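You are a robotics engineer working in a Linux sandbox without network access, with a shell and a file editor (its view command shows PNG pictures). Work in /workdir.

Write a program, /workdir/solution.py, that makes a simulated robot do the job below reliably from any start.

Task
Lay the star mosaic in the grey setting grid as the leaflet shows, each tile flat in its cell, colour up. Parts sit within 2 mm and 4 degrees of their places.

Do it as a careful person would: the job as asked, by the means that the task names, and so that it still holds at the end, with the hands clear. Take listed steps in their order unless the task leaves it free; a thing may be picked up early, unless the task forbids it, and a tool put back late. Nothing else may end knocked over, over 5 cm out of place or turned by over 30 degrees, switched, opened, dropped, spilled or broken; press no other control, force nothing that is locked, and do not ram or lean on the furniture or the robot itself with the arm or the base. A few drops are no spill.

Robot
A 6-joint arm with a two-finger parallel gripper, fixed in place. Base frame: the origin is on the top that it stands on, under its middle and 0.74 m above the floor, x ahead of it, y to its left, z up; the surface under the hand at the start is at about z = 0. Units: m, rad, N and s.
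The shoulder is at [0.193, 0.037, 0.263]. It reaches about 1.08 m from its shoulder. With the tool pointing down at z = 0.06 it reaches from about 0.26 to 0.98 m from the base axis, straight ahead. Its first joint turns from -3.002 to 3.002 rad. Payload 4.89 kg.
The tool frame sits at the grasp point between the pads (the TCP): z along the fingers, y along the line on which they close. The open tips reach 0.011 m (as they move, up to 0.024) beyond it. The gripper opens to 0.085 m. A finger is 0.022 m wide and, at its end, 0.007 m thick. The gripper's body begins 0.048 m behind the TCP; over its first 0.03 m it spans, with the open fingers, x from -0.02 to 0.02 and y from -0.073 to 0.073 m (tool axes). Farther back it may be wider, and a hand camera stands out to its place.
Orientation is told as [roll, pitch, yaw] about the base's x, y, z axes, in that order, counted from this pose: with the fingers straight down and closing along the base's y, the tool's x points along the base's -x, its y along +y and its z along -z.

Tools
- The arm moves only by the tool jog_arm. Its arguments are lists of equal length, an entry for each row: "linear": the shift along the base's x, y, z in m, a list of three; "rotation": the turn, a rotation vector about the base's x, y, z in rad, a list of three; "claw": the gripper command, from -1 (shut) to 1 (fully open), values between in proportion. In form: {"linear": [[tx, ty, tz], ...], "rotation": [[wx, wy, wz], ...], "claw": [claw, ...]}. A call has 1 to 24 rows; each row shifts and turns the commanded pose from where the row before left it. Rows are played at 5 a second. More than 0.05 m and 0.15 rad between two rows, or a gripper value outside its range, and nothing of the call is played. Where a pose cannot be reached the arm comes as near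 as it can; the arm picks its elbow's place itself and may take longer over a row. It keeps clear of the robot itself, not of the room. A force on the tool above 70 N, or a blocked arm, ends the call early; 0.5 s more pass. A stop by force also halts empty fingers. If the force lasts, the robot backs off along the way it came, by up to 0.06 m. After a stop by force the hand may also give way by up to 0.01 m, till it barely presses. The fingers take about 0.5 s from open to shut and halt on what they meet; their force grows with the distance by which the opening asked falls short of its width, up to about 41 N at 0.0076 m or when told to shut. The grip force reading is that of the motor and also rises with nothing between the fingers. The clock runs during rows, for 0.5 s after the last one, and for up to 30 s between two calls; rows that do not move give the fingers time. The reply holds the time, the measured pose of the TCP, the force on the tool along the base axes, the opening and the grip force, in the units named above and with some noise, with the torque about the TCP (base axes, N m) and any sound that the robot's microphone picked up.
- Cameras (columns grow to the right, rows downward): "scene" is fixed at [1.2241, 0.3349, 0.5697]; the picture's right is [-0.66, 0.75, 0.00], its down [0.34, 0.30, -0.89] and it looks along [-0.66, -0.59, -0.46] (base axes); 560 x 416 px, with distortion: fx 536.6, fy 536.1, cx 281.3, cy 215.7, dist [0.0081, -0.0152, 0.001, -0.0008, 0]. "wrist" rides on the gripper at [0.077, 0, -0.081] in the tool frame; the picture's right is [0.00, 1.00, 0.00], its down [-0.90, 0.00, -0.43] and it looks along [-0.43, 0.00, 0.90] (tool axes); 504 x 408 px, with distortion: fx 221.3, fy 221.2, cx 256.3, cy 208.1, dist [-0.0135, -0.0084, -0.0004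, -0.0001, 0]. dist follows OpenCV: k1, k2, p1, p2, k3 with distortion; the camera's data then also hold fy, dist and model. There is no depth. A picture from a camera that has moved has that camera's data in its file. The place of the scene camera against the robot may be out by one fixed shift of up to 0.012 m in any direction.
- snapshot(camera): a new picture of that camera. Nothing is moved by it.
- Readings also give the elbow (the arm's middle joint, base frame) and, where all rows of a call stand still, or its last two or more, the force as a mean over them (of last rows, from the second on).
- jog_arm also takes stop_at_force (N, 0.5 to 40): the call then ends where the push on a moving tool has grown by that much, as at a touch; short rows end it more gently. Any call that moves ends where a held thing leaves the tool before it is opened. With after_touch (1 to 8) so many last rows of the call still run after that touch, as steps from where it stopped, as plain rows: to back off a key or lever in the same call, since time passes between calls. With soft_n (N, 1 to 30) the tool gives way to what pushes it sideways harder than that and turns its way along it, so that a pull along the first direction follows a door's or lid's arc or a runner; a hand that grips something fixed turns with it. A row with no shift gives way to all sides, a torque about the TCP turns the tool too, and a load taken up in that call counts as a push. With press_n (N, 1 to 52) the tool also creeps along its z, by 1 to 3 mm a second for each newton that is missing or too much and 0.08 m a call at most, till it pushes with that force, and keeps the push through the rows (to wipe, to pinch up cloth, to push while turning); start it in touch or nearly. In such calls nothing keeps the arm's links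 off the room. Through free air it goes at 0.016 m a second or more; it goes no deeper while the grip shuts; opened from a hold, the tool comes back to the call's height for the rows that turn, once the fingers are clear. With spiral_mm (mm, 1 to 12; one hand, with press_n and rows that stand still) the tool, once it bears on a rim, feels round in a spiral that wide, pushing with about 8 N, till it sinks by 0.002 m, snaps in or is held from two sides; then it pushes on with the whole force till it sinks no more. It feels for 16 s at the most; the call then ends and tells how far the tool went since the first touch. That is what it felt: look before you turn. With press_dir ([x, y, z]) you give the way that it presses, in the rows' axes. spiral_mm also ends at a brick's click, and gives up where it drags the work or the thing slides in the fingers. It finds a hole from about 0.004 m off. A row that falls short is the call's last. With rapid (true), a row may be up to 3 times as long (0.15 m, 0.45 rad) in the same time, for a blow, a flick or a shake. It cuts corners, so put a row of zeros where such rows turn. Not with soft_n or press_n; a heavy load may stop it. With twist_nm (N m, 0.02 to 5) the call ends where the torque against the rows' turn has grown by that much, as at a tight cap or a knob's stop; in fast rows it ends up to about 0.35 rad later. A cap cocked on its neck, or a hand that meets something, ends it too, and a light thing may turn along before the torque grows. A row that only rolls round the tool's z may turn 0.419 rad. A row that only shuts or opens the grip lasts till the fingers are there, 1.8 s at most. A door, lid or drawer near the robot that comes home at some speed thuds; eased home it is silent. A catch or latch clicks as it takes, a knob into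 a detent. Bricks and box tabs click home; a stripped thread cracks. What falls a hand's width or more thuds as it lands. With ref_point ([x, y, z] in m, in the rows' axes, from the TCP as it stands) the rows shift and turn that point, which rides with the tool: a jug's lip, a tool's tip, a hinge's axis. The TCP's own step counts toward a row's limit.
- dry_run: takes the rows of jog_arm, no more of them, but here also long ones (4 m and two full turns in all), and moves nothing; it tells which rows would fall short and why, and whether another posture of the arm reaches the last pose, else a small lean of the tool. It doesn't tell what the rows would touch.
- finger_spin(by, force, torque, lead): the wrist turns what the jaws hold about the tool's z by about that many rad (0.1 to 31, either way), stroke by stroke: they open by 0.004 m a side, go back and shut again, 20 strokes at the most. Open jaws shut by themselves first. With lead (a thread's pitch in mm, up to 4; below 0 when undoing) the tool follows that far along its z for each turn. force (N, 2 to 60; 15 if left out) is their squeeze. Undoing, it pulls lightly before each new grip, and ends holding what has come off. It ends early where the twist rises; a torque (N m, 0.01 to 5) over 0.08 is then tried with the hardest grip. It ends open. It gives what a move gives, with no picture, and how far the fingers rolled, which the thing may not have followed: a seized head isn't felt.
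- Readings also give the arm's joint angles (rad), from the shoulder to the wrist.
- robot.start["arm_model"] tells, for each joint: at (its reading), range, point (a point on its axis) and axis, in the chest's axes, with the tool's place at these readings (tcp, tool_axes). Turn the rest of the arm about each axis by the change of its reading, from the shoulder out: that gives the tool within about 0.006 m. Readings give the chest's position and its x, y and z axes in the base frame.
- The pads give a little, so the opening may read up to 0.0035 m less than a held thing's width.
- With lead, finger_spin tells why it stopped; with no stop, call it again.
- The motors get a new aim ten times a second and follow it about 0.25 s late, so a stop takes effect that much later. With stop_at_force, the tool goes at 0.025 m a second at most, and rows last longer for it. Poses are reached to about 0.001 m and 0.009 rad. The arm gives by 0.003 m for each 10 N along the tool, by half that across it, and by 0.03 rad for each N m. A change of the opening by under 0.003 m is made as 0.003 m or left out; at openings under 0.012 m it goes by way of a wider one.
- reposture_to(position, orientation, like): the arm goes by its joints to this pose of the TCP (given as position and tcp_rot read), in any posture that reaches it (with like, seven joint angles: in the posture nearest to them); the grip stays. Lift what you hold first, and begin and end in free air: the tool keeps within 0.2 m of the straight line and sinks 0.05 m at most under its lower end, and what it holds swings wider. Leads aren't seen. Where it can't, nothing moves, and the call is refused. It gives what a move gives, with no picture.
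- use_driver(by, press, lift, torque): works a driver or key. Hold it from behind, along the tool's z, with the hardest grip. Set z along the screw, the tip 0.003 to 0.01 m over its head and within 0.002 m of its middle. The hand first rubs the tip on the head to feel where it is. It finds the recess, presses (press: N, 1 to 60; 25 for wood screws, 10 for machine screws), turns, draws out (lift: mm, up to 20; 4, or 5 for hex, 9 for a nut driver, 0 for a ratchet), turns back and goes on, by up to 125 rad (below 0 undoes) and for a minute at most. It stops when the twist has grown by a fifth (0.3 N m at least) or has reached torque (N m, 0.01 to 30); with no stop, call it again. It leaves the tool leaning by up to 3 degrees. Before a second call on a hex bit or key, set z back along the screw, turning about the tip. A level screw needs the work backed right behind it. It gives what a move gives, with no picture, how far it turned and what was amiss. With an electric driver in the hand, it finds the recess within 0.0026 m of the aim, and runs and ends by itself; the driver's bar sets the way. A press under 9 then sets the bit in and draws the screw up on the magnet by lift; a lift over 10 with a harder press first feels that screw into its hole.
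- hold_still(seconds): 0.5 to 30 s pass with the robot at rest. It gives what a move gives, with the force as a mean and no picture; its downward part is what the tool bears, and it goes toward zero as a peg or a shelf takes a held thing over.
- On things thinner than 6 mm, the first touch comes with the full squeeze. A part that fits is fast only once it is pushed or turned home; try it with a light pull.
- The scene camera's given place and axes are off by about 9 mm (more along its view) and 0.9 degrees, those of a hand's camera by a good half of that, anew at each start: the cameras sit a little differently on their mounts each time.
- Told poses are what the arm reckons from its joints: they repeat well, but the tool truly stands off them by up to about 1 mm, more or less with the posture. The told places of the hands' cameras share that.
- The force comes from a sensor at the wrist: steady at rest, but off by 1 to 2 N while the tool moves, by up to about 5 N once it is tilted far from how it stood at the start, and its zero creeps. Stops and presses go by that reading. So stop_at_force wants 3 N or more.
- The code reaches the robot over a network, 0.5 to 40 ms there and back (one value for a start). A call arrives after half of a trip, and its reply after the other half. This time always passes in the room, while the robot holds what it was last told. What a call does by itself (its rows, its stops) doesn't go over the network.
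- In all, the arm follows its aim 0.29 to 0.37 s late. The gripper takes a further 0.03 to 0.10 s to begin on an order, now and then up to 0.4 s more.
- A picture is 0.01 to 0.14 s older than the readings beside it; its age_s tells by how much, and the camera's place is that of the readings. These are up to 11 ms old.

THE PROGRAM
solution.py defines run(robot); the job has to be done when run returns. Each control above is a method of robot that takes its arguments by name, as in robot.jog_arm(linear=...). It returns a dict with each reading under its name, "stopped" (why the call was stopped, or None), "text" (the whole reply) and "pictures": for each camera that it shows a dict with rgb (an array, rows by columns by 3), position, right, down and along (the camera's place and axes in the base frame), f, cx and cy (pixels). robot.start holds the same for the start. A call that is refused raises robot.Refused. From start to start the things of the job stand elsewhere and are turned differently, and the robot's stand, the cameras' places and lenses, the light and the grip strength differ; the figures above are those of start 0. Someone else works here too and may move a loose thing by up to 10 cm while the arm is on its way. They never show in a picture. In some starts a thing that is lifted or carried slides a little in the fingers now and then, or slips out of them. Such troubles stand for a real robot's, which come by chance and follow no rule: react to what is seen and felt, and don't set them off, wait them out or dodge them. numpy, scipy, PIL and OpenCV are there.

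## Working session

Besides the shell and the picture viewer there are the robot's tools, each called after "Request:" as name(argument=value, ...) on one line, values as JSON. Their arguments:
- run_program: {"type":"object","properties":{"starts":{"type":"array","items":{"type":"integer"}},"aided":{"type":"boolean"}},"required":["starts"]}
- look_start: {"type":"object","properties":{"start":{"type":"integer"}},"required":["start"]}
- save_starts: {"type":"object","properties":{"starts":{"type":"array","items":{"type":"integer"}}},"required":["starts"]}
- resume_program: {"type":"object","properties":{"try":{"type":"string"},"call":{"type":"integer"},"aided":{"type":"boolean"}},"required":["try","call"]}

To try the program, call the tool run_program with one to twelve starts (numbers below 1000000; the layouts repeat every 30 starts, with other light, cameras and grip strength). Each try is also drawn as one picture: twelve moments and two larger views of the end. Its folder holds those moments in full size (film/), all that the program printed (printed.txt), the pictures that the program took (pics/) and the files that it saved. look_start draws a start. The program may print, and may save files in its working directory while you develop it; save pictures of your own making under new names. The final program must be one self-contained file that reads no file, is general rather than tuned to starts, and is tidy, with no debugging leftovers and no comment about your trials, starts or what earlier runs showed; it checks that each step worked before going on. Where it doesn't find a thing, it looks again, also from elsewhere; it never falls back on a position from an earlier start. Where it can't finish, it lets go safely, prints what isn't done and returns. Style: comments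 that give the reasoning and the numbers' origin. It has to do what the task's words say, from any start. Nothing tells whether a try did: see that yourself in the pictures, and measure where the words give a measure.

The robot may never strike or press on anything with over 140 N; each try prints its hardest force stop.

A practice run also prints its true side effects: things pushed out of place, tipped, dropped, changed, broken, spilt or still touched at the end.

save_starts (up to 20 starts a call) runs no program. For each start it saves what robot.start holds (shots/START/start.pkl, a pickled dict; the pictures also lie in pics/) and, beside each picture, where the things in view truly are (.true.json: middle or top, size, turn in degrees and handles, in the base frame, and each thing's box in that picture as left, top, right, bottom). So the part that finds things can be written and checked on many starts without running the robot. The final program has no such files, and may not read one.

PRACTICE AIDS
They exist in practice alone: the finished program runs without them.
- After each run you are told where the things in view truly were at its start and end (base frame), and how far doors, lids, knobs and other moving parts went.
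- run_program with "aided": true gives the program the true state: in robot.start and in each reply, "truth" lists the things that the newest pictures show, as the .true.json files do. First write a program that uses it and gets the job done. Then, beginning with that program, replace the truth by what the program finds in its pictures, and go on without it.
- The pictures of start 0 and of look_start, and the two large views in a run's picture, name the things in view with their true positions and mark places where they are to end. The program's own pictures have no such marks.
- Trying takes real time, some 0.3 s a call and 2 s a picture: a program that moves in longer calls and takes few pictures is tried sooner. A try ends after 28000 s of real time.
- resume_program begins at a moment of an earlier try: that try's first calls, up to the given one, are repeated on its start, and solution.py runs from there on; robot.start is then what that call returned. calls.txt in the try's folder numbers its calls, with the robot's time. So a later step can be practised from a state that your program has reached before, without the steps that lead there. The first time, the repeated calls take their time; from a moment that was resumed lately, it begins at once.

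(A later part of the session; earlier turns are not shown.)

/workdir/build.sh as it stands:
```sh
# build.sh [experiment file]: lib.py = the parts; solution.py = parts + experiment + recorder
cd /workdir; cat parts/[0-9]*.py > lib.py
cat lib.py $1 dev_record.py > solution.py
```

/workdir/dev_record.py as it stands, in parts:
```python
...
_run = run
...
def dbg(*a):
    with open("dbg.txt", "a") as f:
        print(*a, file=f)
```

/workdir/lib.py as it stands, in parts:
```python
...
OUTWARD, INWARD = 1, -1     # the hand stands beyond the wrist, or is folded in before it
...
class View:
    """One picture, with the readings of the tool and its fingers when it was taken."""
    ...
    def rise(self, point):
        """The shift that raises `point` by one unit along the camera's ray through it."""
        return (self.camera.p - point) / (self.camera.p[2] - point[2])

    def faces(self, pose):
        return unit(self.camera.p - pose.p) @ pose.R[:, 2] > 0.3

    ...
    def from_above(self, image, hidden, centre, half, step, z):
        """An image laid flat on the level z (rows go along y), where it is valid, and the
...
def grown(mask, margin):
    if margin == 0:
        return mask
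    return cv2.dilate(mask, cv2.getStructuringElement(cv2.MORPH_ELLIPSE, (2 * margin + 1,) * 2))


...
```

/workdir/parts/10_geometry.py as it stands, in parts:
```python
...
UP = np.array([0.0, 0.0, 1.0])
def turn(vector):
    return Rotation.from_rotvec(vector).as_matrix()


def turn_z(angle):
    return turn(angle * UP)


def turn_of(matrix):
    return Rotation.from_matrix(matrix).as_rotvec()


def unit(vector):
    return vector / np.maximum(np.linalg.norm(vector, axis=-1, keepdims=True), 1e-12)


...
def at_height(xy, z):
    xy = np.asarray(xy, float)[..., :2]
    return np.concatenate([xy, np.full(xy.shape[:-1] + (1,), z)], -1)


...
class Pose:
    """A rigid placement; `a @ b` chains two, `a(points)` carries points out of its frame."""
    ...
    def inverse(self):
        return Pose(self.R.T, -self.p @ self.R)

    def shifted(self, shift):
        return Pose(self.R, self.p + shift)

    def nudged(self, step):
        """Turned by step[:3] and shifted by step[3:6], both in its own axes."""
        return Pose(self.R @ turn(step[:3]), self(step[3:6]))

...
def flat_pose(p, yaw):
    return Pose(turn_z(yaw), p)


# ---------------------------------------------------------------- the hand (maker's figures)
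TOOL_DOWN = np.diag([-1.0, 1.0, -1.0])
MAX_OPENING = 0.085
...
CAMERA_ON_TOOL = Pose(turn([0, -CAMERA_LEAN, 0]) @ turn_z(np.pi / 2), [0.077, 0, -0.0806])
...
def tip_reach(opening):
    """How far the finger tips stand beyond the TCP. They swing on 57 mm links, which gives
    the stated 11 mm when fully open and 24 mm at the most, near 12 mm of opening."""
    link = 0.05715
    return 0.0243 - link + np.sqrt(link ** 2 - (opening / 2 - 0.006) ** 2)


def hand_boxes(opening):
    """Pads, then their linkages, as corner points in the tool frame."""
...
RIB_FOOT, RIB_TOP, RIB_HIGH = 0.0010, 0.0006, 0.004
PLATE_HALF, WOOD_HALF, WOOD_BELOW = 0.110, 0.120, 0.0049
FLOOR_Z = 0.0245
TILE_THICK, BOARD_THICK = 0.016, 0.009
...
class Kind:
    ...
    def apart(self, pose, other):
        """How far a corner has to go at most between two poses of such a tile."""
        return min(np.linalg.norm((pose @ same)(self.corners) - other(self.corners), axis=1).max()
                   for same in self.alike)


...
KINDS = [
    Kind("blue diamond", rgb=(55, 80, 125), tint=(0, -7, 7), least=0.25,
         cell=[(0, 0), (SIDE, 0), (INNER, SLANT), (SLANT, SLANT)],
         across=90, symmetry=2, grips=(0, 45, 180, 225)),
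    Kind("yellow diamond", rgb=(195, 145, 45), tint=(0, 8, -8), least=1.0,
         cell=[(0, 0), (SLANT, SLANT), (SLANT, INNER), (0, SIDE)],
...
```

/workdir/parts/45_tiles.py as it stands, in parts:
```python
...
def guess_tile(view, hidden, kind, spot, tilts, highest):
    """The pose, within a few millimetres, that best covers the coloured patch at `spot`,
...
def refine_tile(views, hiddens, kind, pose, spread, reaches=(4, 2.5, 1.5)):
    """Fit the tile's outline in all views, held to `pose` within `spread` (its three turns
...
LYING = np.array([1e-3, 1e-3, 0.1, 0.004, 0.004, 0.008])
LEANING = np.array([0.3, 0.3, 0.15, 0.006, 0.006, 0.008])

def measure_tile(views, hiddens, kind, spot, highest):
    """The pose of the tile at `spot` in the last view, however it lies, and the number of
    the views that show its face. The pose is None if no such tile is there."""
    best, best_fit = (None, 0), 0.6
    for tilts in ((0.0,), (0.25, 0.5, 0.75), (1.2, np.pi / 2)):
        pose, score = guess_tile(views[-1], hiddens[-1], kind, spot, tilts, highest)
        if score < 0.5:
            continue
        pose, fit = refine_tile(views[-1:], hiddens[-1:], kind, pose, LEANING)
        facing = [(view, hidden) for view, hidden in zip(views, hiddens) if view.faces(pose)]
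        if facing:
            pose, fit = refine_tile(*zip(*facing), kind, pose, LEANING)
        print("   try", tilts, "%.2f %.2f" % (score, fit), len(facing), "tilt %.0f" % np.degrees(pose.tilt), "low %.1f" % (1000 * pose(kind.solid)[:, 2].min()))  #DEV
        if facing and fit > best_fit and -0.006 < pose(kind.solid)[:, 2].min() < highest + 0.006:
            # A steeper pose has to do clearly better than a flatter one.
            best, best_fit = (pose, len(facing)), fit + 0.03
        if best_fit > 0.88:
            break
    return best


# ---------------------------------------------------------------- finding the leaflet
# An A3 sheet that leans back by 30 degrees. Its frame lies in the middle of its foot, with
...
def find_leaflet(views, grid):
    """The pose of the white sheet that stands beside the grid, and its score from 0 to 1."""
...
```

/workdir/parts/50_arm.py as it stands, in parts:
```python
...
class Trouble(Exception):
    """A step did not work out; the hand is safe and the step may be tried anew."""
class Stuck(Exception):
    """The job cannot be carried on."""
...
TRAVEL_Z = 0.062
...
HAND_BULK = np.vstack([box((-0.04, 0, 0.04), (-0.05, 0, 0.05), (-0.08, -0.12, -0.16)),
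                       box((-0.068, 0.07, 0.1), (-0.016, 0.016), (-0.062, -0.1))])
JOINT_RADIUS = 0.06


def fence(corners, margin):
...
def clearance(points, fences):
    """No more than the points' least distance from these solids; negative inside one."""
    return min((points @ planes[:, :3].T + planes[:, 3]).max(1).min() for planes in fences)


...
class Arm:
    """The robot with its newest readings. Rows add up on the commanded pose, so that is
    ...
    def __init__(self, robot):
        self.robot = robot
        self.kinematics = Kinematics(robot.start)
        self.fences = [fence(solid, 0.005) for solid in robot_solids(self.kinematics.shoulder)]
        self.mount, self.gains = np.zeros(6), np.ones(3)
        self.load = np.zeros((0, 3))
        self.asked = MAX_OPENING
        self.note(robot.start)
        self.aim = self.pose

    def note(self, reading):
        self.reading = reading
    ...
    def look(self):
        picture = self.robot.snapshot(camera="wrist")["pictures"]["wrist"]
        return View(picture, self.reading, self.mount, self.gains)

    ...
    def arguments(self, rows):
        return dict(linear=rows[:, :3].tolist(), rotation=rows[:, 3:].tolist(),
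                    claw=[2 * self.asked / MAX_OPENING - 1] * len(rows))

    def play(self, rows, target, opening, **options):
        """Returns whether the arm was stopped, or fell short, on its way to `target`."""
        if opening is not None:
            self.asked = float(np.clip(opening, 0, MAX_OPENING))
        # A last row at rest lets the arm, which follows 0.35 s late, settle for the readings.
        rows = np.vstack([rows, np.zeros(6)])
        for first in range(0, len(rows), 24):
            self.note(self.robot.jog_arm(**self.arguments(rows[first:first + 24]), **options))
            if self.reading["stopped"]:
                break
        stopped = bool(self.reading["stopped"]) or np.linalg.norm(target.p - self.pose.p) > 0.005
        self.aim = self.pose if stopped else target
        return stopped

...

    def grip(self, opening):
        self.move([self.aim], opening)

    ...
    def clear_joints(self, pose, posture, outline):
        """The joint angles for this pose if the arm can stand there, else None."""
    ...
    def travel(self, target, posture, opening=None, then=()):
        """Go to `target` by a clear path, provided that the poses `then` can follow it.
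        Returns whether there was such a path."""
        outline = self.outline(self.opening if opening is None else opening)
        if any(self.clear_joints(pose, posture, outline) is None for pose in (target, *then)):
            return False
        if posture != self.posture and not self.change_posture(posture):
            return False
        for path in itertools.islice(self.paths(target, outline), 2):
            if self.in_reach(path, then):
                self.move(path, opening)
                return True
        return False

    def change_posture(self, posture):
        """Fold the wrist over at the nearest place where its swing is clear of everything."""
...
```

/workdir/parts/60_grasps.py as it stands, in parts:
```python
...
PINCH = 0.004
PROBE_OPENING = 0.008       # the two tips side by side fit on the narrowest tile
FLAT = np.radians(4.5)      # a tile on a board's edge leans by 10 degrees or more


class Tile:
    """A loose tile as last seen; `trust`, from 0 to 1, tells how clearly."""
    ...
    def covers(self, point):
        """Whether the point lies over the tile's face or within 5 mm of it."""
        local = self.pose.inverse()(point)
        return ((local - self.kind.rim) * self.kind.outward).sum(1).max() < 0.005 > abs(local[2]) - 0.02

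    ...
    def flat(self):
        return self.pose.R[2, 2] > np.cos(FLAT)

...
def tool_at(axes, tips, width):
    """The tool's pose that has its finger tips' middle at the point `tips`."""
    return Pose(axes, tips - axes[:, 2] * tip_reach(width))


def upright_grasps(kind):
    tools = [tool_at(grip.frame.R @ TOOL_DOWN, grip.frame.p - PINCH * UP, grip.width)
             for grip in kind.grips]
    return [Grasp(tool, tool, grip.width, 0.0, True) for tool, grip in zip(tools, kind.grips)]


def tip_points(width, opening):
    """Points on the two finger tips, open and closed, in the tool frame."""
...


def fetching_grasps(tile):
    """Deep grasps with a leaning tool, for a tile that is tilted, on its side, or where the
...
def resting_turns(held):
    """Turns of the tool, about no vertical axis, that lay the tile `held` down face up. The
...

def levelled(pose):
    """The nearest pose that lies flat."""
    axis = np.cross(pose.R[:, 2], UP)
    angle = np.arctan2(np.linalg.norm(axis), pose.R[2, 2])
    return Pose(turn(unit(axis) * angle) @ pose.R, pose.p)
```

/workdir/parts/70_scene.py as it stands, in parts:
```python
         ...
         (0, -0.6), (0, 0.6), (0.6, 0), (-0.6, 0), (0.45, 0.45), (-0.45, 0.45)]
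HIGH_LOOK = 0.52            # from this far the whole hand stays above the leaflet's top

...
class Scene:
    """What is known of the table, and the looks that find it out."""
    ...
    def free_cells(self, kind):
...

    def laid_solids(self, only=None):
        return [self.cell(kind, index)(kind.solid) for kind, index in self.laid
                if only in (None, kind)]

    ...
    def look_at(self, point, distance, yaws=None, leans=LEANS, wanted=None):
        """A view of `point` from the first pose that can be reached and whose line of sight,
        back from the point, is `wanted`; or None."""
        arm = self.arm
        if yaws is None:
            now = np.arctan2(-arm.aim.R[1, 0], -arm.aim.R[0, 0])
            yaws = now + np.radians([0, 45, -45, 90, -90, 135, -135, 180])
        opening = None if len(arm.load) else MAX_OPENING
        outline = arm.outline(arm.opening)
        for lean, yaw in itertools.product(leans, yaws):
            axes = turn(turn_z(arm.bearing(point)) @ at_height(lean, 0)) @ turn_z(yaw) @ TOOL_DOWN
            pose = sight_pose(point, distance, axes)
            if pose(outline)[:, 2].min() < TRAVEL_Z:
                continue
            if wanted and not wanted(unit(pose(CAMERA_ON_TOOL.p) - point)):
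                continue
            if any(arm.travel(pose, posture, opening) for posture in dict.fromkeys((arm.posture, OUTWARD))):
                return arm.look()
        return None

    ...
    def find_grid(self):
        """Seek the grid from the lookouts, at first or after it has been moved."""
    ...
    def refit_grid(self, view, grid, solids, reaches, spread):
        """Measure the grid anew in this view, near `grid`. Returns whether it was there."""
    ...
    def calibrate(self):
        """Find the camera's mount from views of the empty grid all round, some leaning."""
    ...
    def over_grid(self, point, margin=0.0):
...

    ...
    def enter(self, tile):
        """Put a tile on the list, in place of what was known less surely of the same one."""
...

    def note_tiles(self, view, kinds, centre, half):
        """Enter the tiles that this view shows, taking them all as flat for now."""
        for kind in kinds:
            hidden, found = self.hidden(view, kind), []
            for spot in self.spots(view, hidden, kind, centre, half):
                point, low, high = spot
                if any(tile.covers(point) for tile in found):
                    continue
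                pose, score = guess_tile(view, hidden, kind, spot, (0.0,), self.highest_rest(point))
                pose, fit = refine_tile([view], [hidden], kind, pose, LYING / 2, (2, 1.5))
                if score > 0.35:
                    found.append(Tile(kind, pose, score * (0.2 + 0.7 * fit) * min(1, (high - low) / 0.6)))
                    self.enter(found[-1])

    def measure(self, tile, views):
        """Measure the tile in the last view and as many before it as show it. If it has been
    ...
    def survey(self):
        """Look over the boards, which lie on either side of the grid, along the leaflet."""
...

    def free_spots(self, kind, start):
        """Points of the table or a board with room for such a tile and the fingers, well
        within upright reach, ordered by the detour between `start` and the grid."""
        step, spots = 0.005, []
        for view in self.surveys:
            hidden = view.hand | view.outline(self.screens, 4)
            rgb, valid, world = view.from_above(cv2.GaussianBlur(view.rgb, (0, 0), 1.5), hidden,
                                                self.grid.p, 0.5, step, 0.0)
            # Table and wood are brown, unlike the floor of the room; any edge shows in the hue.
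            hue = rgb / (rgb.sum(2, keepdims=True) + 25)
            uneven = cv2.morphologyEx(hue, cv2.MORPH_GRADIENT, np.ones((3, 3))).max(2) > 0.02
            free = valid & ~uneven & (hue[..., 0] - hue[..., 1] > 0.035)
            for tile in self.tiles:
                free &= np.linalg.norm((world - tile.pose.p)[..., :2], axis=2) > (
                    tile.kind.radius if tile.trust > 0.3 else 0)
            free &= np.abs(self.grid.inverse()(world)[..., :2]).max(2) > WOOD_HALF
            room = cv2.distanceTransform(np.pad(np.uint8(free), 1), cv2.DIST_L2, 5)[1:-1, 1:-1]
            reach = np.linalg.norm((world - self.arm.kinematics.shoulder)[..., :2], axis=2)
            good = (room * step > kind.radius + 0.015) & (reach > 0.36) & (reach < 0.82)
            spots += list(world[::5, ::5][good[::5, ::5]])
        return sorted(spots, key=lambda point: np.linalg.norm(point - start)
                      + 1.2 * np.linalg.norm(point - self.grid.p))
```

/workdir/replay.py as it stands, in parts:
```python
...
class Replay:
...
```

```bash
cd /workdir && python - <<'E'
p='/workdir/parts/50_arm.py'; s=open(p).read()
s=s.replace('''JOINT_RADIUS = 0.06
''','''JOINT_RADIUS = 0.06
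ROW_GRAIN = np.array([1e-4] * 3 + [np.radians(0.01)] * 3)   # the robot rounds each row to this
''')
s=s.replace('''        self.aim = self.pose

    def note''','''        self.aim, self.landings = self.pose, 1

    def note''')
old=s[s.index('    def play('):s.index('    def grip(')]
new='''    def play(self, rows, opening=None, **options):
        """Returns whether the arm was stopped, or fell short."""
        if opening is not None:
            self.asked = float(np.clip(opening, 0, MAX_OPENING))
        rows = np.diff(np.rint(np.cumsum(rows, 0) / ROW_GRAIN), axis=0, prepend=0) * ROW_GRAIN
        # A last row at rest lets the arm, which follows 0.35 s late, settle for the readings.
        rows = np.vstack([rows, np.zeros(6)])
        for first in range(0, len(rows), 24):
            self.note(self.robot.jog_arm(**self.arguments(rows[first:first + 24]), **options))
            if self.reading["stopped"]:
                break
        for row in rows:
            self.aim = Pose(turn(row[3:]) @ self.aim.R, self.aim.p + row[:3])
        off = self.aim.inverse() @ self.pose
        stopped = bool(self.reading["stopped"]) or np.linalg.norm(off.p) > 0.005
        # After a stop only the readings tell the commanded pose. The joints' dead band puts
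        # each landing up to 0.5 mm beside it, so the landings since then are averaged.
        self.landings = 1 if stopped or options else min(self.landings + 1, 8)
        self.aim = self.aim.nudged(np.r_[turn_of(off.R), off.p] / self.landings)
        return stopped

    def move(self, poses, opening=None, step=0.045):
        """Go through `poses` in straight lines."""
        if self.play(self.rows([self.aim] + poses, step), opening):
            raise Trouble(f"the arm did not get through: {self.reading['stopped']}")

    def feel(self, target, opening=None, slow=0.012):
        """Go to `target`, the last `slow` of the way in 2 mm rows, which stop gently.
        Returns whether it touched something, with 4 N, twice the sensor's error in motion."""
        way = target.p - self.aim.p
        near = target.shifted(-unit(way) * min(slow, np.linalg.norm(way)))
        rows = np.vstack([self.rows([self.aim, near], 0.02), self.rows([near, target], 0.002)])
        return self.play(rows, opening, stop_at_force=4)

    def raise_to(self, level, opening=None):
        """Draw the tool back along its axis till all of the hand and its load clear `level`."""
        lowest = self.aim(self.outline(self.opening if opening is None else opening))[:, 2].min()
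        back = self.aim.R[:, 2] / self.aim.R[2, 2]
        self.move([self.aim.shifted(max(0, level - lowest) * back)], step=0.02)

'''
s=s.replace(old,new)
s=s.replace("self.landings = 1 if stopped or options else","self.landings = 1 if stopped or \"press_n\" in options else")
s=s.replace('''            self.aim = self.pose
            return self.posture''','''            self.aim, self.landings = self.pose, 1
            return self.posture''')
s=s.replace('''        if posture != self.posture and not self.change_posture(posture):
            return False''','''        if posture != self.posture and not self.change_posture(posture):
            return False''')
open(p,'w').write(s)

p='/workdir/parts/45_tiles.py'; s=open(p).read()
old=s[s.index('def measure_tile'):s.index('# ---------------------------------------------------------------- finding the leaflet')]
new='''def settle_tile(views, hiddens, kind, pose):
    """Refine a guess in the last view, then in all that show the face. The tile counts as
    flat if that fits about as well. Returns the pose, its fit and the number of those views."""
    pose, fit = refine_tile(views[-1:], hiddens[-1:], kind, pose, LEANING)
    facing = [(view, hidden) for view, hidden in zip(views, hiddens) if view.faces(pose)]
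    if not facing:
        return pose, 0.0, 0
    pose, fit = refine_tile(*zip(*facing), kind, pose, LEANING)
    if pose.tilt < np.radians(7):
        flat, flat_fit = refine_tile(*zip(*facing), kind, levelled(pose), LYING)
        if flat_fit > fit - 0.05:
            pose, fit = levelled(flat), max(fit, flat_fit)
    return pose, fit, len(facing)


def measure_tile(views, hiddens, kind, spot, highest):
    """The pose of the tile at `spot` in the last view, however it lies, and the number of
    the views that show its face. The pose is None if no such tile is there."""
    best, best_fit = (None, 0), 0.6
    for tilts in ((0.0,), (0.25, 0.5, 0.75), (1.2, np.pi / 2)):
        pose, score = guess_tile(views[-1], hiddens[-1], kind, spot, tilts, highest)
        if score < 0.5:
            continue
        pose, fit, count = settle_tile(views, hiddens, kind, pose)
        dbg("   try", tilts[0], "%.2f %.2f" % (score, fit), count, "tilt %.0f" % np.degrees(pose.tilt), "low %.1f" % (1000 * pose(kind.solid)[:, 2].min()))  #DEV
        if fit > best_fit and -0.006 < pose(kind.solid)[:, 2].min() < highest + 0.008:
            # A steeper pose has to do clearly better than a flatter one.
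            best, best_fit = (pose, count), fit + 0.03
        if best_fit > 0.88:
            break
    return best


'''
s=s.replace(old,new); open(p,'w').write(s)

p='/workdir/parts/60_grasps.py'; s=open(p).read()
lev=s[s.index('def levelled'):]
s=s.replace('\n\n'+lev,'')
s=s.replace("FLAT = np.radians(4.5)      # a tile on a board's edge leans by 10 degrees or more\n","")
s=s.replace("return self.pose.R[2, 2] > np.cos(FLAT)","return self.pose.R[2, 2] > np.cos(0.01)")
s=s.replace('''        return ((local - self.kind.rim) * self.kind.outward).sum(1).max() < 0.005 > abs(local[2]) - 0.02''','''        beside = ((local - self.kind.rim) * self.kind.outward).sum(1).max()
        return beside < 0.005 and abs(local[2]) < 0.025''')
open(p,'w').write(s)
p='/workdir/parts/10_geometry.py'; s=open(p).read()
s=s.replace('''    return Pose(turn_z(yaw), p)

''','''    return Pose(turn_z(yaw), p)


'''+lev+'\n')
open(p,'w').write(s)

p='/workdir/parts/70_scene.py'; s=open(p).read()
s=s.replace('''            if any(arm.travel(pose, posture, opening) for posture in dict.fromkeys((arm.posture, OUTWARD))):
                return arm.look()''','''            if any(arm.travel(pose, posture, opening) for posture in postures):
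                return arm.look()''')
s=s.replace('''        opening = None if len(arm.load) else MAX_OPENING
''','''        opening = None if len(arm.load) else MAX_OPENING
        postures = [OUTWARD] if arm.posture == OUTWARD else [INWARD] + [OUTWARD] * (not len(arm.load))
''')
s=s.replace("found.append(Tile(kind, pose, score * (0.2 + 0.7 * fit) * min(1, (high - low) / 0.6)))","trust = score * (0.2 + 0.7 * fit) * min(1, (high - low) / 0.6)\n                    found.append(Tile(kind, levelled(pose), trust))")
old=s[s.index('    def free_spots'):]
new='''    def room(self):
        """A lattice of points on the table, and how far each is from anything but bare wood."""
        free = False
        for view in self.surveys:
            hidden = view.hand | view.outline(self.screens, 4)
            rgb, valid, world = view.from_above(cv2.GaussianBlur(view.rgb, (0, 0), 1.5), hidden,
                                                self.grid.p, 0.6, ROOM_STEP, 0.0)
            # Table and wood are brown, unlike the floor of the room; any edge shows in the hue.
            hue = rgb / (rgb.sum(2, keepdims=True) + 25)
            uneven = cv2.morphologyEx(hue, cv2.MORPH_GRADIENT, np.ones((3, 3))).max(2) > 0.02
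            free = free | valid & ~uneven & (hue[..., 0] - hue[..., 1] > 0.035)
        free = np.uint8(free & (np.abs(self.grid.inverse()(world)[..., :2]).max(2) > WOOD_HALF))
        for tile in self.tiles:
            if tile.trust > 0.3:
                corners = (tile.solid - world[0, 0])[:, :2] / ROOM_STEP
                cv2.fillConvexPoly(free, cv2.convexHull(np.int32(np.rint(corners))), 0)
        free[[0, -1]] = free[:, [0, -1]] = 0
        return world, ROOM_STEP * cv2.distanceTransform(free, cv2.DIST_L2, 5)

    def free_places(self, rim, start, farthest):
        """Points and turns at which a shape with this rim has 20 mm of room all round, which
        the fingers need. They lie from 0.36 m to `farthest` from the robot's column, and
        come in the order of the detour between `start` and the grid."""
        world, room = self.room()
        points = world[::5, ::5].reshape(-1, 3)
        reach = np.linalg.norm((points - self.arm.kinematics.shoulder)[:, :2], axis=1)
        points = points[(reach > 0.36) & (reach < farthest)]
        detour = (np.linalg.norm(points - start, axis=1)
                  + 1.2 * np.linalg.norm(points - self.grid.p, axis=1))
        places = []
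        for yaw in np.radians(np.arange(-180, 180, 30)):
            at = np.float32((points[:, None] + rim @ turn_z(yaw).T - world[0, 0]) / ROOM_STEP)
            least = cv2.remap(room, at[..., 0], at[..., 1], cv2.INTER_LINEAR).min(1)
            # Up to 15 mm more room is worth a detour.
            costs = detour + 0.03 * abs(yaw) - 10 * np.minimum(least, 0.035)
            places += [(costs[k], points[k], yaw) for k in np.flatnonzero(least > 0.02)]
        return [place[1:] for place in sorted(places, key=lambda place: place[0])]
'''
s=s.replace(old,new)
s=s.replace('''HIGH_LOOK = 0.52''','''ROOM_STEP = 0.005
HIGH_LOOK = 0.52''')
s=s.replace('''    def laid_solids(self''','''    def cell_near(self, tile, within):
        """The number of the free cell that this tile misses by less than `within`, or None."""
        for index in self.free_cells(tile.kind):
            cell = self.cell(tile.kind, index)
            over = Pose(levelled(tile.pose).R, at_height(tile.pose.p, cell.p[2]))
            if tile.kind.apart(over, cell) < within and tile.pose.p[2] < cell.p[2] + 0.012:
                return index
        return None

    def laid_solids(self''')
open(p,'w').write(s)
E
cat > parts/80_job.py <<'E'


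# ---------------------------------------------------------------- the job
STAND_OFF = 0.065           # from here the camera has the whole tile ahead of the fingers
HOVER = TILE_THICK + 0.005  # a tile this far over its seat clears its neighbours
PATIENCE = 14               # rounds in a row without a tile laid before giving up


class Job:
    """Picks the tiles and sets them. `tile`, `grasp` and `held` tell what is in the hand."""

    def __init__(self, robot):
        self.arm = Arm(robot)
        self.scene = Scene(self.arm)
        self.tile = self.grasp = self.held = None
        self.seated = None      # the level at which the finger tips meet a laid tile
        self.barred = []        # poses and postures for setting that the robot has declined

    def prepare(self, start):
        arm, scene = self.arm, self.scene
        views = [View(start["pictures"]["scene"], start),
                 View(start["pictures"]["wrist"], start, arm.mount)]
        arm.move([Pose(arm.pose.R, at_height(arm.pose.p, max(arm.pose.p[2], 0.38)))])
        views.append(scene.find_grid())
        scene.find_leaflet(views)
        scene.calibrate()
        self.gauge_fingers()
        scene.survey()
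        dbg("mount", np.round(arm.mount, 4), np.round(scene.grid.p, 4), np.round(turn_of(scene.grid.R), 4))  #DEV
        dbg([[round(float(t.trust), 2) for t in scene.tiles if t.kind is k] for k in KINDS])  #DEV

    def gauge_fingers(self):
        """Views alone leave the camera's height over the finger tips unsure by a millimetre.
        Settle it by both seeing and touching the floor of a square cell."""
        arm, scene = self.arm, self.scene
        for cell, grip in itertools.product(KINDS[3].cells, KINDS[3].grips):
            floor = Pose((cell @ grip.frame).R, at_height(cell.p, 0))
            tool = scene.grid @ floor @ tool_at(TOOL_DOWN, np.zeros(3), PROBE_OPENING)
            if not arm.travel(tool.shifted(0.045 * UP), OUTWARD, PROBE_OPENING, [tool]):
                continue
            if scene.refit_grid(arm.look(), scene.grid, [], (3, 2, 1.5), 0.003):
                level = self.feel_level((scene.grid @ floor).p, 0.005)
                error = level - (scene.grid @ floor).p[2]
                dbg("gauge %.2f level %.1f" % (1000 * error, 1000 * level))  #DEV
                arm.mount[3:] -= error * CAMERA_ON_TOOL.R[2]
                scene.grid = scene.grid.shifted(error * UP)
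                self.seated = level + TILE_THICK
                arm.raise_to(TRAVEL_Z)
                return
        raise Stuck("the floor of the grid cannot be touched")

    def feel_level(self, point, depth):
        """The height at which the closed finger tips meet something, down to `depth` under
        this point. The tool is upright and near by."""
        arm = self.arm
        tool = tool_at(arm.aim.R, point, PROBE_OPENING)
        # The tips reach farther as they close, so they first get 9 mm over the point.
        above = Pose(tool.R, at_height(tool.p, max(arm.aim.p[2], tool.p[2] + 0.009)))
        if np.linalg.norm(above.p - arm.aim.p) > 0.002:
            arm.move([Pose(tool.R, at_height(arm.aim.p, above.p[2])), above], step=0.02)
        if above.p[2] < tool.p[2] + 0.03:
            arm.grip(PROBE_OPENING)
        if not arm.feel(tool.shifted(-depth * UP), PROBE_OPENING, depth + 0.007):
            raise Trouble("nothing is to be felt where a face should be")
        return arm.pose.p[2] - tip_reach(PROBE_OPENING)

    # ------------------------------------------------------------ picking
    def settings(self, kind, held, width, posture):
        """The ways to set a tile that is held so, by the arm's model, the handiest first:
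        (number of the cell, the tile's pose in the grid's frame)."""
        arm, ways = self.arm, []
        outline = np.vstack([arm.outline(width), held(kind.solid)])
        for index, same in itertools.product(self.scene.free_cells(kind), kind.alike):
            seat = kind.cells[index] @ same
            tool = self.scene.grid @ seat @ held.inverse()
            if any(side == posture and np.linalg.norm(tool.p - pose.p) < 0.01
                   and np.linalg.norm(turn_of(tool.R @ pose.R.T)) < 0.2
                   for pose, side in self.barred):
                continue
            joints = [arm.clear_joints(pose, posture, outline)
                      for pose in (tool, tool.shifted(0.04 * UP))]
            if joints[0] is not None and joints[1] is not None:
                ways.append((abs(joints[0][5] - arm.joints[5]), index, seat))
        return [way[1:] for way in sorted(ways, key=lambda way: way[0])]

    def setting_grasps(self, kind, posture):
        return [grasp for grasp in upright_grasps(kind)
                if self.settings(kind, grasp.held, grasp.width, posture)]

    def plans(self, tile):
        """Grasps and postures for this tile, the best first. Each failure changes the choice."""
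        arm = self.arm
        if tile.flat and tile.failures % 3 < 2:
            for posture in (arm.posture, -arm.posture):
                grasps = sorted(self.setting_grasps(tile.kind, posture),
                                key=lambda grasp: -np.trace((tile.pose @ grasp.tool).R @ arm.aim.R.T))
                yield from ((grasp, posture) for grasp in np.roll(grasps, -tile.failures))
        random = np.random.default_rng(tile.failures)
        grasps = sorted(fetching_grasps(tile),
                        key=lambda grasp: grasp.cost + 0.2 * tile.failures * random.random())
        yield from ((grasp, posture) for posture in (OUTWARD, INWARD) for grasp in grasps)

    def stand_over(self, tile):
        """Go to where the best grasp that is free and in reach begins. Returns it, or None."""
        arm = self.arm
        clutter = self.scene.clutter(tile)
        for grasp, posture in self.plans(tile):
            tool = tile.pose @ grasp.tool
            fingers = tool(tip_points(grasp.width, grasp.opening))
            rest = tool(np.vstack(hand_boxes(grasp.opening)[2:] + [HAND_BULK]))
            if clearance(np.vstack([fingers, rest]), clutter) < 0 or rest[:, 2].min() < 0.014:
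                continue
            if arm.travel(tool.shifted(-STAND_OFF * tool.R[:, 2]), posture, grasp.opening, [tool]):
                return grasp
        return None

    def study(self, tile):
        """Look at the tile from close by till its pose is sure: once if it lies flat and has
        given no trouble, else from two sides. Returns the last view, or None if it is gone."""
        arm, scene, views = self.arm, self.scene, []
        view = arm.look() if self.stand_over(tile) else scene.look_at(tile.pose.p, 0.2)
        while view and len(views) < 5:
            views.append(view)
            expected = tile.pose.p
            count = scene.measure(tile, views[-3:])
            if count and np.linalg.norm(tile.pose.p - expected) > 0.03:
                views, wanted = views[-1:], None
            elif count >= 2 or (count and tile.flat and not tile.failures):
                return view
            else:
                # A tile that shows no face may stand on its side, facing any way.
                taken = np.array([unit(view.camera.p - tile.pose.p) for view in views])

                def wanted(sight):
                    if count:
                        return (taken @ sight).max() < 0.92 and sight @ tile.pose.R[:, 2] > 0.45
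                    return (taken @ sight).max() < 0.75
            view = scene.look_at(tile.pose.p, 0.2, wanted=wanted)
        return None

    def pick(self, tile, view):
        """Take the tile that `view` showed and lift it."""
        arm, scene, kind = self.arm, self.scene, tile.kind
        grasp = self.stand_over(tile)
        tile.failures += 1
        if grasp is None:
            raise Trouble(f"a {kind.name} cannot be reached")
        start = arm.aim
        if grasp.upright:
            # A picture tells the height only roughly, and with it the place along its ray.
            # No face lies lower than that of a tile on the table.
            seen = tile.pose.p[2]
            error = self.feel_level(tile.pose.p, np.clip(seen - 0.013, 0.004, 0.016)) - seen
            pose, fit = refine_tile([view], [scene.hidden(view, kind)], kind,
                                    tile.pose.shifted(error * view.rise(tile.pose.p)),
                                    LYING * [1, 1, 1, 1, 1, 0.001], (2.5, 1.5))
            dbg("  felt %.1f top %.1f fit %.2f" % (1000 * error, 1000 * (seen + error), fit))  #DEV
            if fit < 0.5:
                raise Trouble(f"the {kind.name} is not at the height at which it was seen")
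            tile.pose = levelled(pose)
            arm.move([(tile.pose @ grasp.tool).shifted((PINCH + 0.004) * UP)], grasp.opening)
        tool = tile.pose @ grasp.tool
        if arm.feel(tool, slow=0.009 if grasp.upright else 0.02):
            raise Trouble(f"a finger met something beside the {kind.name}")
        if grasp.upright and abs(arm.pose.p[2] - tool.p[2]) > 0.0005:
            arm.move([arm.aim.shifted((tool.p[2] - arm.pose.p[2]) * UP)])
        # Asking for 9 mm less than the width gives the full squeeze.
        arm.grip(grasp.width - 0.009)
        dbg("  grip", "up" * grasp.upright, arm.posture, "cost %.2f" % grasp.cost, arm.opening, arm.reading["grip_force"], np.round(1000 * (tool.inverse() @ arm.pose).p, 1), "tilt %.0f" % np.degrees(tool.tilt))  #DEV
        if abs(arm.opening - grasp.width) > (0.002 if grasp.upright else 0.005):
            raise Trouble(f"the fingers did not close on the sides of the {kind.name}")
        # The pads centre the tile between them; along them it stays where it was.
        missed = (arm.pose.inverse() @ tile.pose).p - grasp.tool.inverse().p
        self.tile, self.grasp = tile, grasp
        self.hold(grasp.held.shifted(missed * [1, 0, 1]))
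        scene.tiles.remove(tile)
        arm.move([arm.aim.shifted(0.004 * UP), start], step=0.02)
        self.check_grip()
        tile.failures = 0

    def hold(self, held):
        self.held = held
        self.arm.load = np.zeros((0, 3)) if held is None else held(self.tile.kind.solid)

    def gripping(self):
        return self.arm.opening > self.arm.asked + 0.003 and self.arm.reading["grip_force"] > 8

    def check_grip(self):
        if not self.gripping():
            raise Trouble(f"the {self.tile.kind.name} has slipped out of the fingers")

    def let_go(self):
        """Open the fingers; the tile is then a loose one again, about where it was held."""
        self.tile.pose = levelled(self.arm.pose @ self.held)
        self.scene.enter(self.tile)
        self.hold(None)
        self.arm.grip(self.arm.opening + 0.006)

    # ------------------------------------------------------------ setting
    def measure_held(self, view):
        """Measure the tile in the hand. Returns whether it is still held well for setting."""
        kind, hidden = self.tile.kind, grown(view.hand, 2)
        pose = view.tool @ self.held
        # Touch gave its height in the fingers and the pads give its turn.
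        tight = np.array([0.005, 0.005, 0.008, 0.0015, 0.0015, 0.0002])
        firm, firm_fit = refine_tile([view], [hidden], kind, pose, tight, (5, 2.5, 1.5))
        loose, loose_fit = refine_tile([view], [hidden], kind, firm, LEANING / 3, (5, 2.5, 1.5))
        d, e = pose.inverse() @ firm, firm.inverse() @ loose  #DEV
        dbg("  held %.2f" % firm_fit, np.round(d.p * 1000, 2), "%.1f" % (1000 * turn_of(d.R)[2]), "loose %.2f" % loose_fit, np.round(e.p * 1000, 1), np.round(np.degrees(turn_of(e.R)), 1))  #DEV
        slid = loose_fit > firm_fit + 0.08 and kind.apart(firm, loose) > 0.003
        self.hold(view.tool.inverse() @ (loose if slid else firm))
        return firm_fit > 0.5 and not slid

    def hover(self):
        """Bring the held tile over a free cell. Returns the cell's number and the tile's pose
        in it, or None if the tile, as it is held, cannot be brought to any."""
        arm = self.arm
        for index, seat in self.settings(self.tile.kind, self.held, self.grasp.width, arm.posture):
            tool = self.scene.grid @ seat @ self.held.inverse()
            if arm.travel(tool.shifted(HOVER * UP), arm.posture, None, [tool]):
                self.check_grip()
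                return index, seat
            self.barred.append((tool, arm.posture))
        return None

    def set_down(self):
        """Let the held tile go into a free cell. Returns the cell's number, or None if the
        tile has to be taken anew for that."""
        arm, scene = self.arm, self.scene
        for _ in range(3):
            setting = self.hover()
            if setting is None:
                return None
            index, seat = setting
            view = arm.look()
            if not self.measure_held(view):
                return None
            before = scene.grid @ seat  #DEV
            if not scene.refit_grid(view, scene.grid, [view.tool(arm.load)], (5, 2.5, 1.5), 0.003):
                dbg("  GRID LOST")  #DEV
                scene.find_grid()
                continue
            dbg("  cell", index, np.round(1000 * ((scene.grid @ seat).p - before.p), 2))  #DEV
            tool = scene.grid @ seat @ self.held.inverse()
            tool = self.inject(tool)  #DEV
            arm.move([tool.shifted((HOVER - 0.002) * UP)])
            touched = arm.feel(tool.shifted(-0.001 * UP), slow=HOVER)
            self.check_grip()
            dbg("  stop", touched, np.round(1000 * (arm.pose.p - tool.p), 2), "%.1f" % (1000 * turn_of(arm.pose.R @ tool.R.T)[2]))  #DEV
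            # The finger tips land on the neighbours with the tile a pinch's depth over its seat.
            if arm.pose.p[2] < tool.p[2] + PINCH + 0.0025:
                self.let_go()
                return index
            arm.move([tool.shifted(HOVER * UP)], step=0.02)
        return None

    def inject(self, tool):  #DEV
        return tool  #DEV

    def confirm(self, tile, index):
        """Feel whether the tile lies flat in this cell: one that rests on a rib is at least
        2 mm too high in its middle. Such a one is rubbed round till it drops in."""
        arm, scene = self.arm, self.scene
        cell = scene.cell(tile.kind, index)
        raised = self.feel_level(at_height(cell.p, self.seated), 0.004) - self.seated
        dbg("  SEAT %.1f" % (1000 * raised), "RAISED" * int(raised > .001))  #DEV
        if 0.001 < raised < 0.006:
            t = arm.reading["t"]  #DEV
            arm.play(np.zeros((1, 6)), press_n=8, spiral_mm=4)
            dbg("   spiral", arm.reading["stopped"], np.round(1000 * (arm.pose.p - cell.p)[:2], 1), "%.1f s" % (arm.reading["t"] - t))  #DEV
            raised = self.feel_level(at_height(cell.p, self.seated), 0.004) - self.seated
            dbg("  SEAT %.1f" % (1000 * raised), "STILL" * int(raised > .001))  #DEV
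        arm.raise_to(TRAVEL_Z)
        if abs(raised) > 0.001 + 0.001 * (raised < 0):
            tile.failures += 1
            raise Trouble(f"the {tile.kind.name} does not lie flat in its cell")
        scene.tiles.remove(tile)
        scene.laid.append((tile.kind, index))

    def push_home(self, tile, index, view):
        """Slide a tile that lies just beside its cell into it, with the finger tips on its face."""
        arm, scene, kind = self.arm, self.scene, tile.kind
        tile.failures += 1
        if not scene.refit_grid(view, scene.grid, [tile.solid], (5, 2.5, 1.5), 0.003):
            scene.find_grid()
            raise Trouble("the grid has been moved")
        lying = levelled(tile.pose)
        seat = max((scene.cell(kind, index) @ same for same in kind.alike),
                   key=lambda seat: np.trace(seat.R @ lying.R.T))
        for posture, grip in itertools.product((arm.posture, -arm.posture), kind.grips):
            first, last = (tool_at((pose @ grip.frame).R @ TOOL_DOWN, pose.p, PROBE_OPENING)
                           for pose in (lying, seat))
            if arm.travel(first.shifted(0.03 * UP), posture, PROBE_OPENING, [first, last]):
                break
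        else:
            raise Trouble(f"the {kind.name} cannot be reached")
        self.feel_level(lying.p, 0.008)
        # The arm and the pads give by about a millimetre before the tile follows.
        shift = at_height(last.p - first.p, 0)
        last = Pose(last.R, arm.aim.p + shift + 0.001 * unit(shift))
        dbg("  push", np.round(1000 * shift, 1), "%.1f deg" % np.degrees(turn_of(last.R @ first.R.T)[2]))  #DEV
        arm.play(np.zeros((4, 6)), press_n=8)
        arm.play(arm.rows([arm.aim, Pose(last.R, at_height(last.p, arm.aim.p[2]))], 0.001, 0.02),
                 press_n=8)

    # ------------------------------------------------------------ parking
    def park(self):
        """Lay the held tile down flat on a free spot from which it can be taken upright."""
        arm, scene, kind = self.arm, self.scene, self.tile.kind
        axes = resting_turns(self.held)
        axes = turn_z(turn_of(arm.aim.R @ axes.T)[2]) @ axes
        solid = arm.load @ axes.T
        foot = at_height(solid.mean(0), solid[:, 2].min())
        rim = levelled(Pose(axes, -foot) @ self.held)(np.vstack([kind.rim, kind.corners]))
        # The folded wrist reaches 0.6 m; the other posture is kept well inside its 0.9 m.
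        farthest = 0.82 if self.setting_grasps(kind, OUTWARD) else 0.56
        clutter, uneven = scene.clutter(None), []
        for point, yaw in scene.free_places(rim, arm.pose.p, farthest):
            tool = Pose(turn_z(yaw) @ axes, point - turn_z(yaw) @ foot)
            if (any(np.linalg.norm(point - other) < 0.06 for other in uneven)
                    or clearance(tool(arm.outline(arm.opening + 0.006)), clutter) < 0
                    or not arm.travel(tool.shifted(TRAVEL_Z * UP), arm.posture, None, [tool])):
                continue
            self.check_grip()
            touched = arm.feel(tool.shifted(-0.008 * UP), slow=0.025)
            self.check_grip()
            dbg("  park", np.round(point, 3), touched, "%.1f" % (1000 * (arm.pose.p[2] - tool.p[2])))  #DEV
            if touched and arm.pose.p[2] < tool.p[2] + BOARD_THICK + 0.006 + 0.01 * len(uneven):
                self.let_go()
                arm.grip(arm.opening + 0.008)
                arm.raise_to(TRAVEL_Z)
                return
            uneven.append(point)
            arm.move([tool.shifted(TRAVEL_Z * UP)])
        scene.survey()
        raise Trouble(f"there is no place to put the {kind.name} down")

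    # ------------------------------------------------------------ the whole
    def choose(self, kind):
        """The next tile of this kind: first one that lies on the grid, else the surest."""
        scene = self.scene
        lookouts = iter(scene.lookouts())
        while not (tiles := [tile for tile in scene.tiles if tile.kind is kind]):
            point = next(lookouts, None)
            if point is None:
                raise Stuck(f"no further {kind.name} is to be found")
            if view := scene.look_at(point, 0.4):
                scene.note_tiles(view, [kind], point, 0.35)
        return max(tiles, key=lambda tile: tile.trust * (1 + 2 * scene.over_grid(tile.pose.p))
                   - 0.15 * tile.failures)

    def lay_one(self, kind):
        tile = self.choose(kind)
        dbg("%s at %s t=%.0f" % (kind.name, np.round(tile.pose.p, 3), self.arm.reading["t"]), "f%d" % tile.failures)  #DEV
        view = self.study(tile)
        if view is None:
            self.scene.tiles.remove(tile)
            raise Trouble(f"a {kind.name} is not where it was seen")
        index = self.scene.cell_near(tile, 0.008)
        if index is not None:
            self.push_home(tile, index, view)
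        else:
            self.pick(tile, view)
            index = self.set_down() if self.grasp.upright else None
        if index is None:
            self.park()
        else:
            self.confirm(tile, index)

    def recover(self):
        """Make the hand free and clear again. A tile that it has lost is sought under it."""
        arm, scene = self.arm, self.scene
        arm.grip(arm.asked if self.held else arm.opening + 0.006)
        if self.held and not self.gripping():
            place = (arm.pose @ self.held).p
            self.let_go()
            rest = FLOOR_Z + RIB_HIGH if scene.over_grid(place) else BOARD_THICK / 2
            self.tile.pose.p = at_height(place, rest + TILE_THICK)
        arm.raise_to(TRAVEL_Z)
        if self.held:
            self.park()

    def inspect(self):
        """Look at the mosaic; any tile that is not seen in its cell counts as loose again."""
        scene = self.scene
        view = scene.look_at(scene.grid.p, 0.23)
        if not (view and scene.refit_grid(view, scene.grid, [], (5, 2.5, 1.5), 0.003)):
            scene.find_grid()
            raise Trouble("the grid has been moved")
        for kind, index in list(scene.laid):
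            cell = scene.cell(kind, index)
            pose, fit = refine_tile([view], [grown(view.hand, 2)], kind, cell,
                                    LYING * [1, 1, 0.3, 0.5, 0.5, 0.01], (2.5, 1.5))
            dbg("  inspect", kind.name, index, "%.2f %.1f" % (fit, 1000 * kind.apart(pose, cell)))  #DEV
            if fit < 0.4 or kind.apart(pose, cell) > 0.002:
                scene.laid.remove((kind, index))
                scene.enter(Tile(kind, cell, 1.0))

    def missing(self):
        return [kind for kind in KINDS if self.scene.free_cells(kind)]

    def lay_all(self):
        """Lay the kinds in the leaflet's order, each one fully before the next."""
        most, idle, troubled = 0, 0, False
        while idle < PATIENCE:
            try:
                if troubled:
                    self.recover()
                    troubled = False
                if self.missing():
                    self.lay_one(self.missing()[0])
                else:
                    self.inspect()
                    if not self.missing():
                        return
            except Trouble as trouble:
                dbg("TROUBLE", trouble)  #DEV
                troubled = True
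            idle = 0 if len(self.scene.laid) > most else idle + 1
            most = max(most, len(self.scene.laid))
        raise Stuck("trying again does not help")


def run(robot):
    job = Job(robot)
    try:
        job.prepare(robot.start)
        job.lay_all()
        print("The mosaic is laid.")
    except (Stuck, Trouble, robot.Refused) as reason:
        print(f"Stopped: {reason}.")
E
cat > exp5.py <<'E'
_rng = np.random.default_rng(5)
def _inject(self, tool):
    size = _rng.choice([0.001, 0.0015, 0.002, 0.0027]); a = _rng.uniform(0, 6.28)
    yaw = _rng.uniform(-1, 1) * 0.001 / self.tile.kind.radius
    dbg("  INJECT %.1f at %.0f, yaw %.1f" % (size * 1000, np.degrees(a), yaw * 1000))
    return Pose(turn_z(yaw) @ tool.R, tool.p + size * (tool.R @ [np.cos(a), np.sin(a), 0]))
Job.inject = _inject
E
sh build.sh exp5.py; cat > t_rep.py <<'E'
import sys,solution,replay
solution.dbg=print
try: solution._run(replay.Replay(sys.argv[1]))
except replay.End as e: print(e)
E
python t_rep.py 014 2>&1 | tail -12
```

```text
gauge 1.01 level 24.2
Stopped: the arm did not get through: None.
```

Request:
run_program(starts=[30])

```text
start 30: the program ran to its end; ended at 1150 s after 725 calls; force stops 1, the hardest at 70 N; side effects: none; picture: runs/016_start30/film.png
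truly, at the start (base frame, m): mosaic setting grid middle [0.484, -0.338, 0.014], turned -179.0 degrees; diamond tile middle [0.686, -0.26, 0.017], turned 58.0 degrees; diamond tile middle [0.758, -0.48, 0.017], turned 177.0 degrees; diamond tile middle [0.822, -0.375, 0.017], turned -179.0 degrees; diamond tile middle [0.903, -0.395, 0.017], turned -90.0 degrees; diamond tile middle [0.694, -0.48, 0.017], turned -178.0 degrees; diamond tile middle [0.758, -0.375, 0.017], turned 177.0 degrees; diamond tile middle [0.839, -0.463, 0.017], turned 86.0 degrees; diamond tile middle [0.94, -0.332, 0.014], turned 91.0 degrees; triangle tile middle [0.788, -0.206, 0.008], turned 92.0 degrees; triangle tile middle [0.763, -0.274, 0.017], turned 177.0 degrees; triangle tile middle [0.694, -0.337, 0.017], turned 80.0 degrees; triangle tile middle [0.878, -0.208, 0.011], turned -3.0 degrees; square tile middle [0.103, -0.283, 0.017], turned 50.0 degrees; square tile middle [0.177, -0.275, 0.017], turned 177.0 degrees; square tile middle [0.243, -0.275, 0.017], turned -179.0 degrees
truly, at the end (base frame, m): mosaic setting grid middle [0.484, -0.338, 0.014], turned -179.0 degrees; diamond tile middle [0.501, -0.377, 0.032], turned 24.0 degrees; diamond tile middle [0.445, -0.356, 0.032], turned 114.0 degrees; diamond tile middle [0.466, -0.299, 0.032], turned -156.0 degrees; diamond tile middle [0.523, -0.321, 0.032], turned -66.0 degrees; diamond tile middle [0.469, -0.377, 0.032], turned 159.0 degrees; diamond tile middle [0.499, -0.299, 0.032], turned 159.0 degrees; diamond tile middle [0.444, -0.323, 0.032], turned 69.0 degrees; diamond tile middle [0.525, -0.354, 0.032], turned 69.0 degrees; triangle tile middle [0.483, -0.276, 0.032], turned 91.0 degrees; triangle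 tile middle [0.421, -0.34, 0.032], turned -178.0 degrees; triangle tile middle [0.485, -0.401, 0.032], turned -89.0 degrees; triangle tile middle [0.546, -0.337, 0.032], turned 1.0 degrees; square tile middle [0.54, -0.392, 0.032], turned 1.0 degrees; square tile middle [0.427, -0.284, 0.032], turned -179.0 degrees; square tile middle [0.429, -0.395, 0.032], turned -179.0 degrees
The mosaic is laid.
```

```bash
cd /workdir && grep -E "INJECT|stop|SEAT|spiral|push|TROUBLE|inspect|GRID" runs/016_start30/dbg.txt | cut -c1-150 | sed 's/  */ /g' | tr '\n' ';' | sed 's/INJECT/\nINJ/g; s/inspect//g'; echo; grep -E "held" runs/016_start30/dbg.txt | sed 's/  */ /g' | tail -9; grep -n "70" runs/016_start30/calls.txt | grep -i "force" | head -3 | cut -c1-300
```

```text
 
INJ 2.0 at 291, yaw 0.8; stop True [-0.2 -0.26 3. ] 5.5; SEAT -0.6 ; 
INJ 2.7 at 103, yaw -23.1; stop True [ 0.34 -0.01 2.86] -2.5; SEAT -0.5 ; 
INJ 1.5 at 147, yaw -23.6; stop True [-0.45 0.66 1.39] 2.6; SEAT -0.4 ; 
INJ 1.5 at 18, yaw 25.9; stop True [0.06 0.19 3.06] -0.8; SEAT -0.6 ; 
INJ 1.0 at 84, yaw -3.4; stop True [-0.02 -0.35 3.17] 2.1; SEAT -0.3 ; 
INJ 2.0 at 351, yaw 20.6; stop True [ 0.41 -0.72 2.64] -5.3; SEAT -0.4 ; 
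INJ 2.7 at 141, yaw -0.4; stop True [-0.69 -0.02 3.98] 5.6; SEAT -0.3 ; 
INJ 2.7 at 243, yaw -22.8; stop True [-0.2 -0.03 4.21] 1.1; SEAT 3.1 RAISED; spiral None [ 3.9 -0. ] 17.3 s; SEAT -0.6 ; 
INJ 2.7 at 98, yaw 23.5; stop True [-0.03 -0.1 2.68] -0.6; SEAT -0.3 ; 
INJ 2.0 at 23, yaw 11.1; stop True [0.42 0.12 3.27] -5.4; SEAT -0.6 ; 
INJ 1.0 at 82, yaw 24.5; stop True [0.07 0.4 2.54] -5.0; SEAT -0.4 ; 
INJ 2.7 at 314, yaw -29.8; stop True [ 0.2 -0.27 4.17] -7.6; SEAT 3.4 RAISED; spiral stopped in row 2: the force on the tool passed its limit at 70 N (the readings are from after the stop); the commanded pose is now the measu; SEAT 4.0 STILL;TROUBLE the white triangle does not lie flat in its cell;TROUBLE a white triangle cannot be reached;TROUBLE a white triangle cannot be reached;TROUBLE a white triangle is not where it was seen;TROUBLE a white triangle is not where it was seen;TROUBLE a white triangle is not where it was seen;TROUBLE a white triangle is not where it was seen;TROUBLE a white triangle cannot be reached; push [-1.1 0.3 0. ] -1.7 deg; SEAT -0.5 ; 
INJ 2.7 at 0, yaw 0.2; stop True [-0.04 -0.23 4.09] 0.3; SEAT -0.3 ; 
INJ 2.0 at 157, yaw -19.5; stop True [ 0.06 -0.01 2.39] 1.1; SEAT -0.6 ; 
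INJ 2.0 at 290, yaw -12.1; stop True [-0.28 -0.44 4. ] 4.4; SEAT -0.3 ; 
INJ 1.5 at 54, yaw 13.1; stop True [-0.05 0.22 2.77] -1.5; SEAT -0.4 ; 
INJ 2.0 at 287, yaw -6.0; stop True [-0.31 -0.11 1.3 ] -2.2; SEAT -0.4 ; 
INJ 1.5 at 115, yaw 6.8; stop True [-0.36 -0.17 2.04] 0.1; SEAT -0.4 ; 
INJ 2.0 at 182, yaw -6.0; stop True [ 0.55 -0.4 2.79] -4.6; SEAT 1.7 RAISED; spiral None [10.5 2. ] 13.9 s; SEAT -0.5 ; 
INJ 2.0 at 5, yaw 9.8; stop True [0.15 0.04 6.72] -1.8; 
INJ 2.7 at 304, yaw -3.0; stop True [ 0.34 -0.03 6.44] 1.1; SEAT 1.9 RAISED; spiral None [-1.8 -2.4] 17.3 s; SEAT -0.5 ;  blue diamond 3 0.68 0.9;  blue diamond 1 0.72 1.0;  blue diamond 2 0.75 0.4;  blue diamond 0 0.58 1.9;  yellow diamond 1 0.62 1.7;  yellow diamond 2 0.70 1.3;  yellow diamond 0 0.52 1.7;  yellow diamond 3 0.58 1.8;  white triangle 1 0.97 0.2;  white triangle 0 0.91 0.7;  white triangle 2 0.99 0.1;  white triangle 3 0.98 0.8;  red square 2 0.73 0.9;  red square 1 0.79 0.9;  red square 3 0.76 0.7;  red square 0 0.69 0.7;  green bar 2 0.86 0.6;  green bar 1 0.80 0.8;  green bar 0 0.71 0.4;  green bar 3 0.89 0.5;
 held 0.92 [-0.01 -0.08 0.02] 0.6 loose 0.95 [ 0. -0.4 0.6] [-0.2 -0.8 -0.4]
 held 0.84 [-0.05 -0.03 0.02] -0.8 loose 0.89 [0.2 0.6 1. ] [ 0.6 -0.8 0.2]
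 held 0.90 [0.26 0.02 0.01] 1.6 loose 0.93 [-0.2 0.1 0.4] [-0.1 0.3 0.3]
 held 0.90 [ 0.33 -0.12 0.01] 2.9 loose 0.94 [-0.1 0.2 0.2] [ 0. -0.1 0.7]
 held 0.67 [-0.1 -0.12 0.06] -1.4 loose 0.72 [ 0. -0.1 0.5] [1.4 0.2 0. ]
 held 0.72 [ 0.09 -0.28 0.03] -1.5 loose 0.82 [-0. -0.1 0.8] [-0.1 0.3 0. ]
 held 0.68 [-0.39 0.01 0.03] 0.5 loose 0.82 [0.1 0.1 1.2] [-1.1 -0. 0.1]
 held 0.65 [-0.05 0.45 0.06] -3.1 loose 0.70 [-0. -0. 1.1] [-0.9 -0.6 -0. ]
 held 0.65 [ 0.1 -0.16 0.05] -2.6 loose 0.66 [-0.1 0.1 0.7] [ 0.9 -0.3 -0.1]
```

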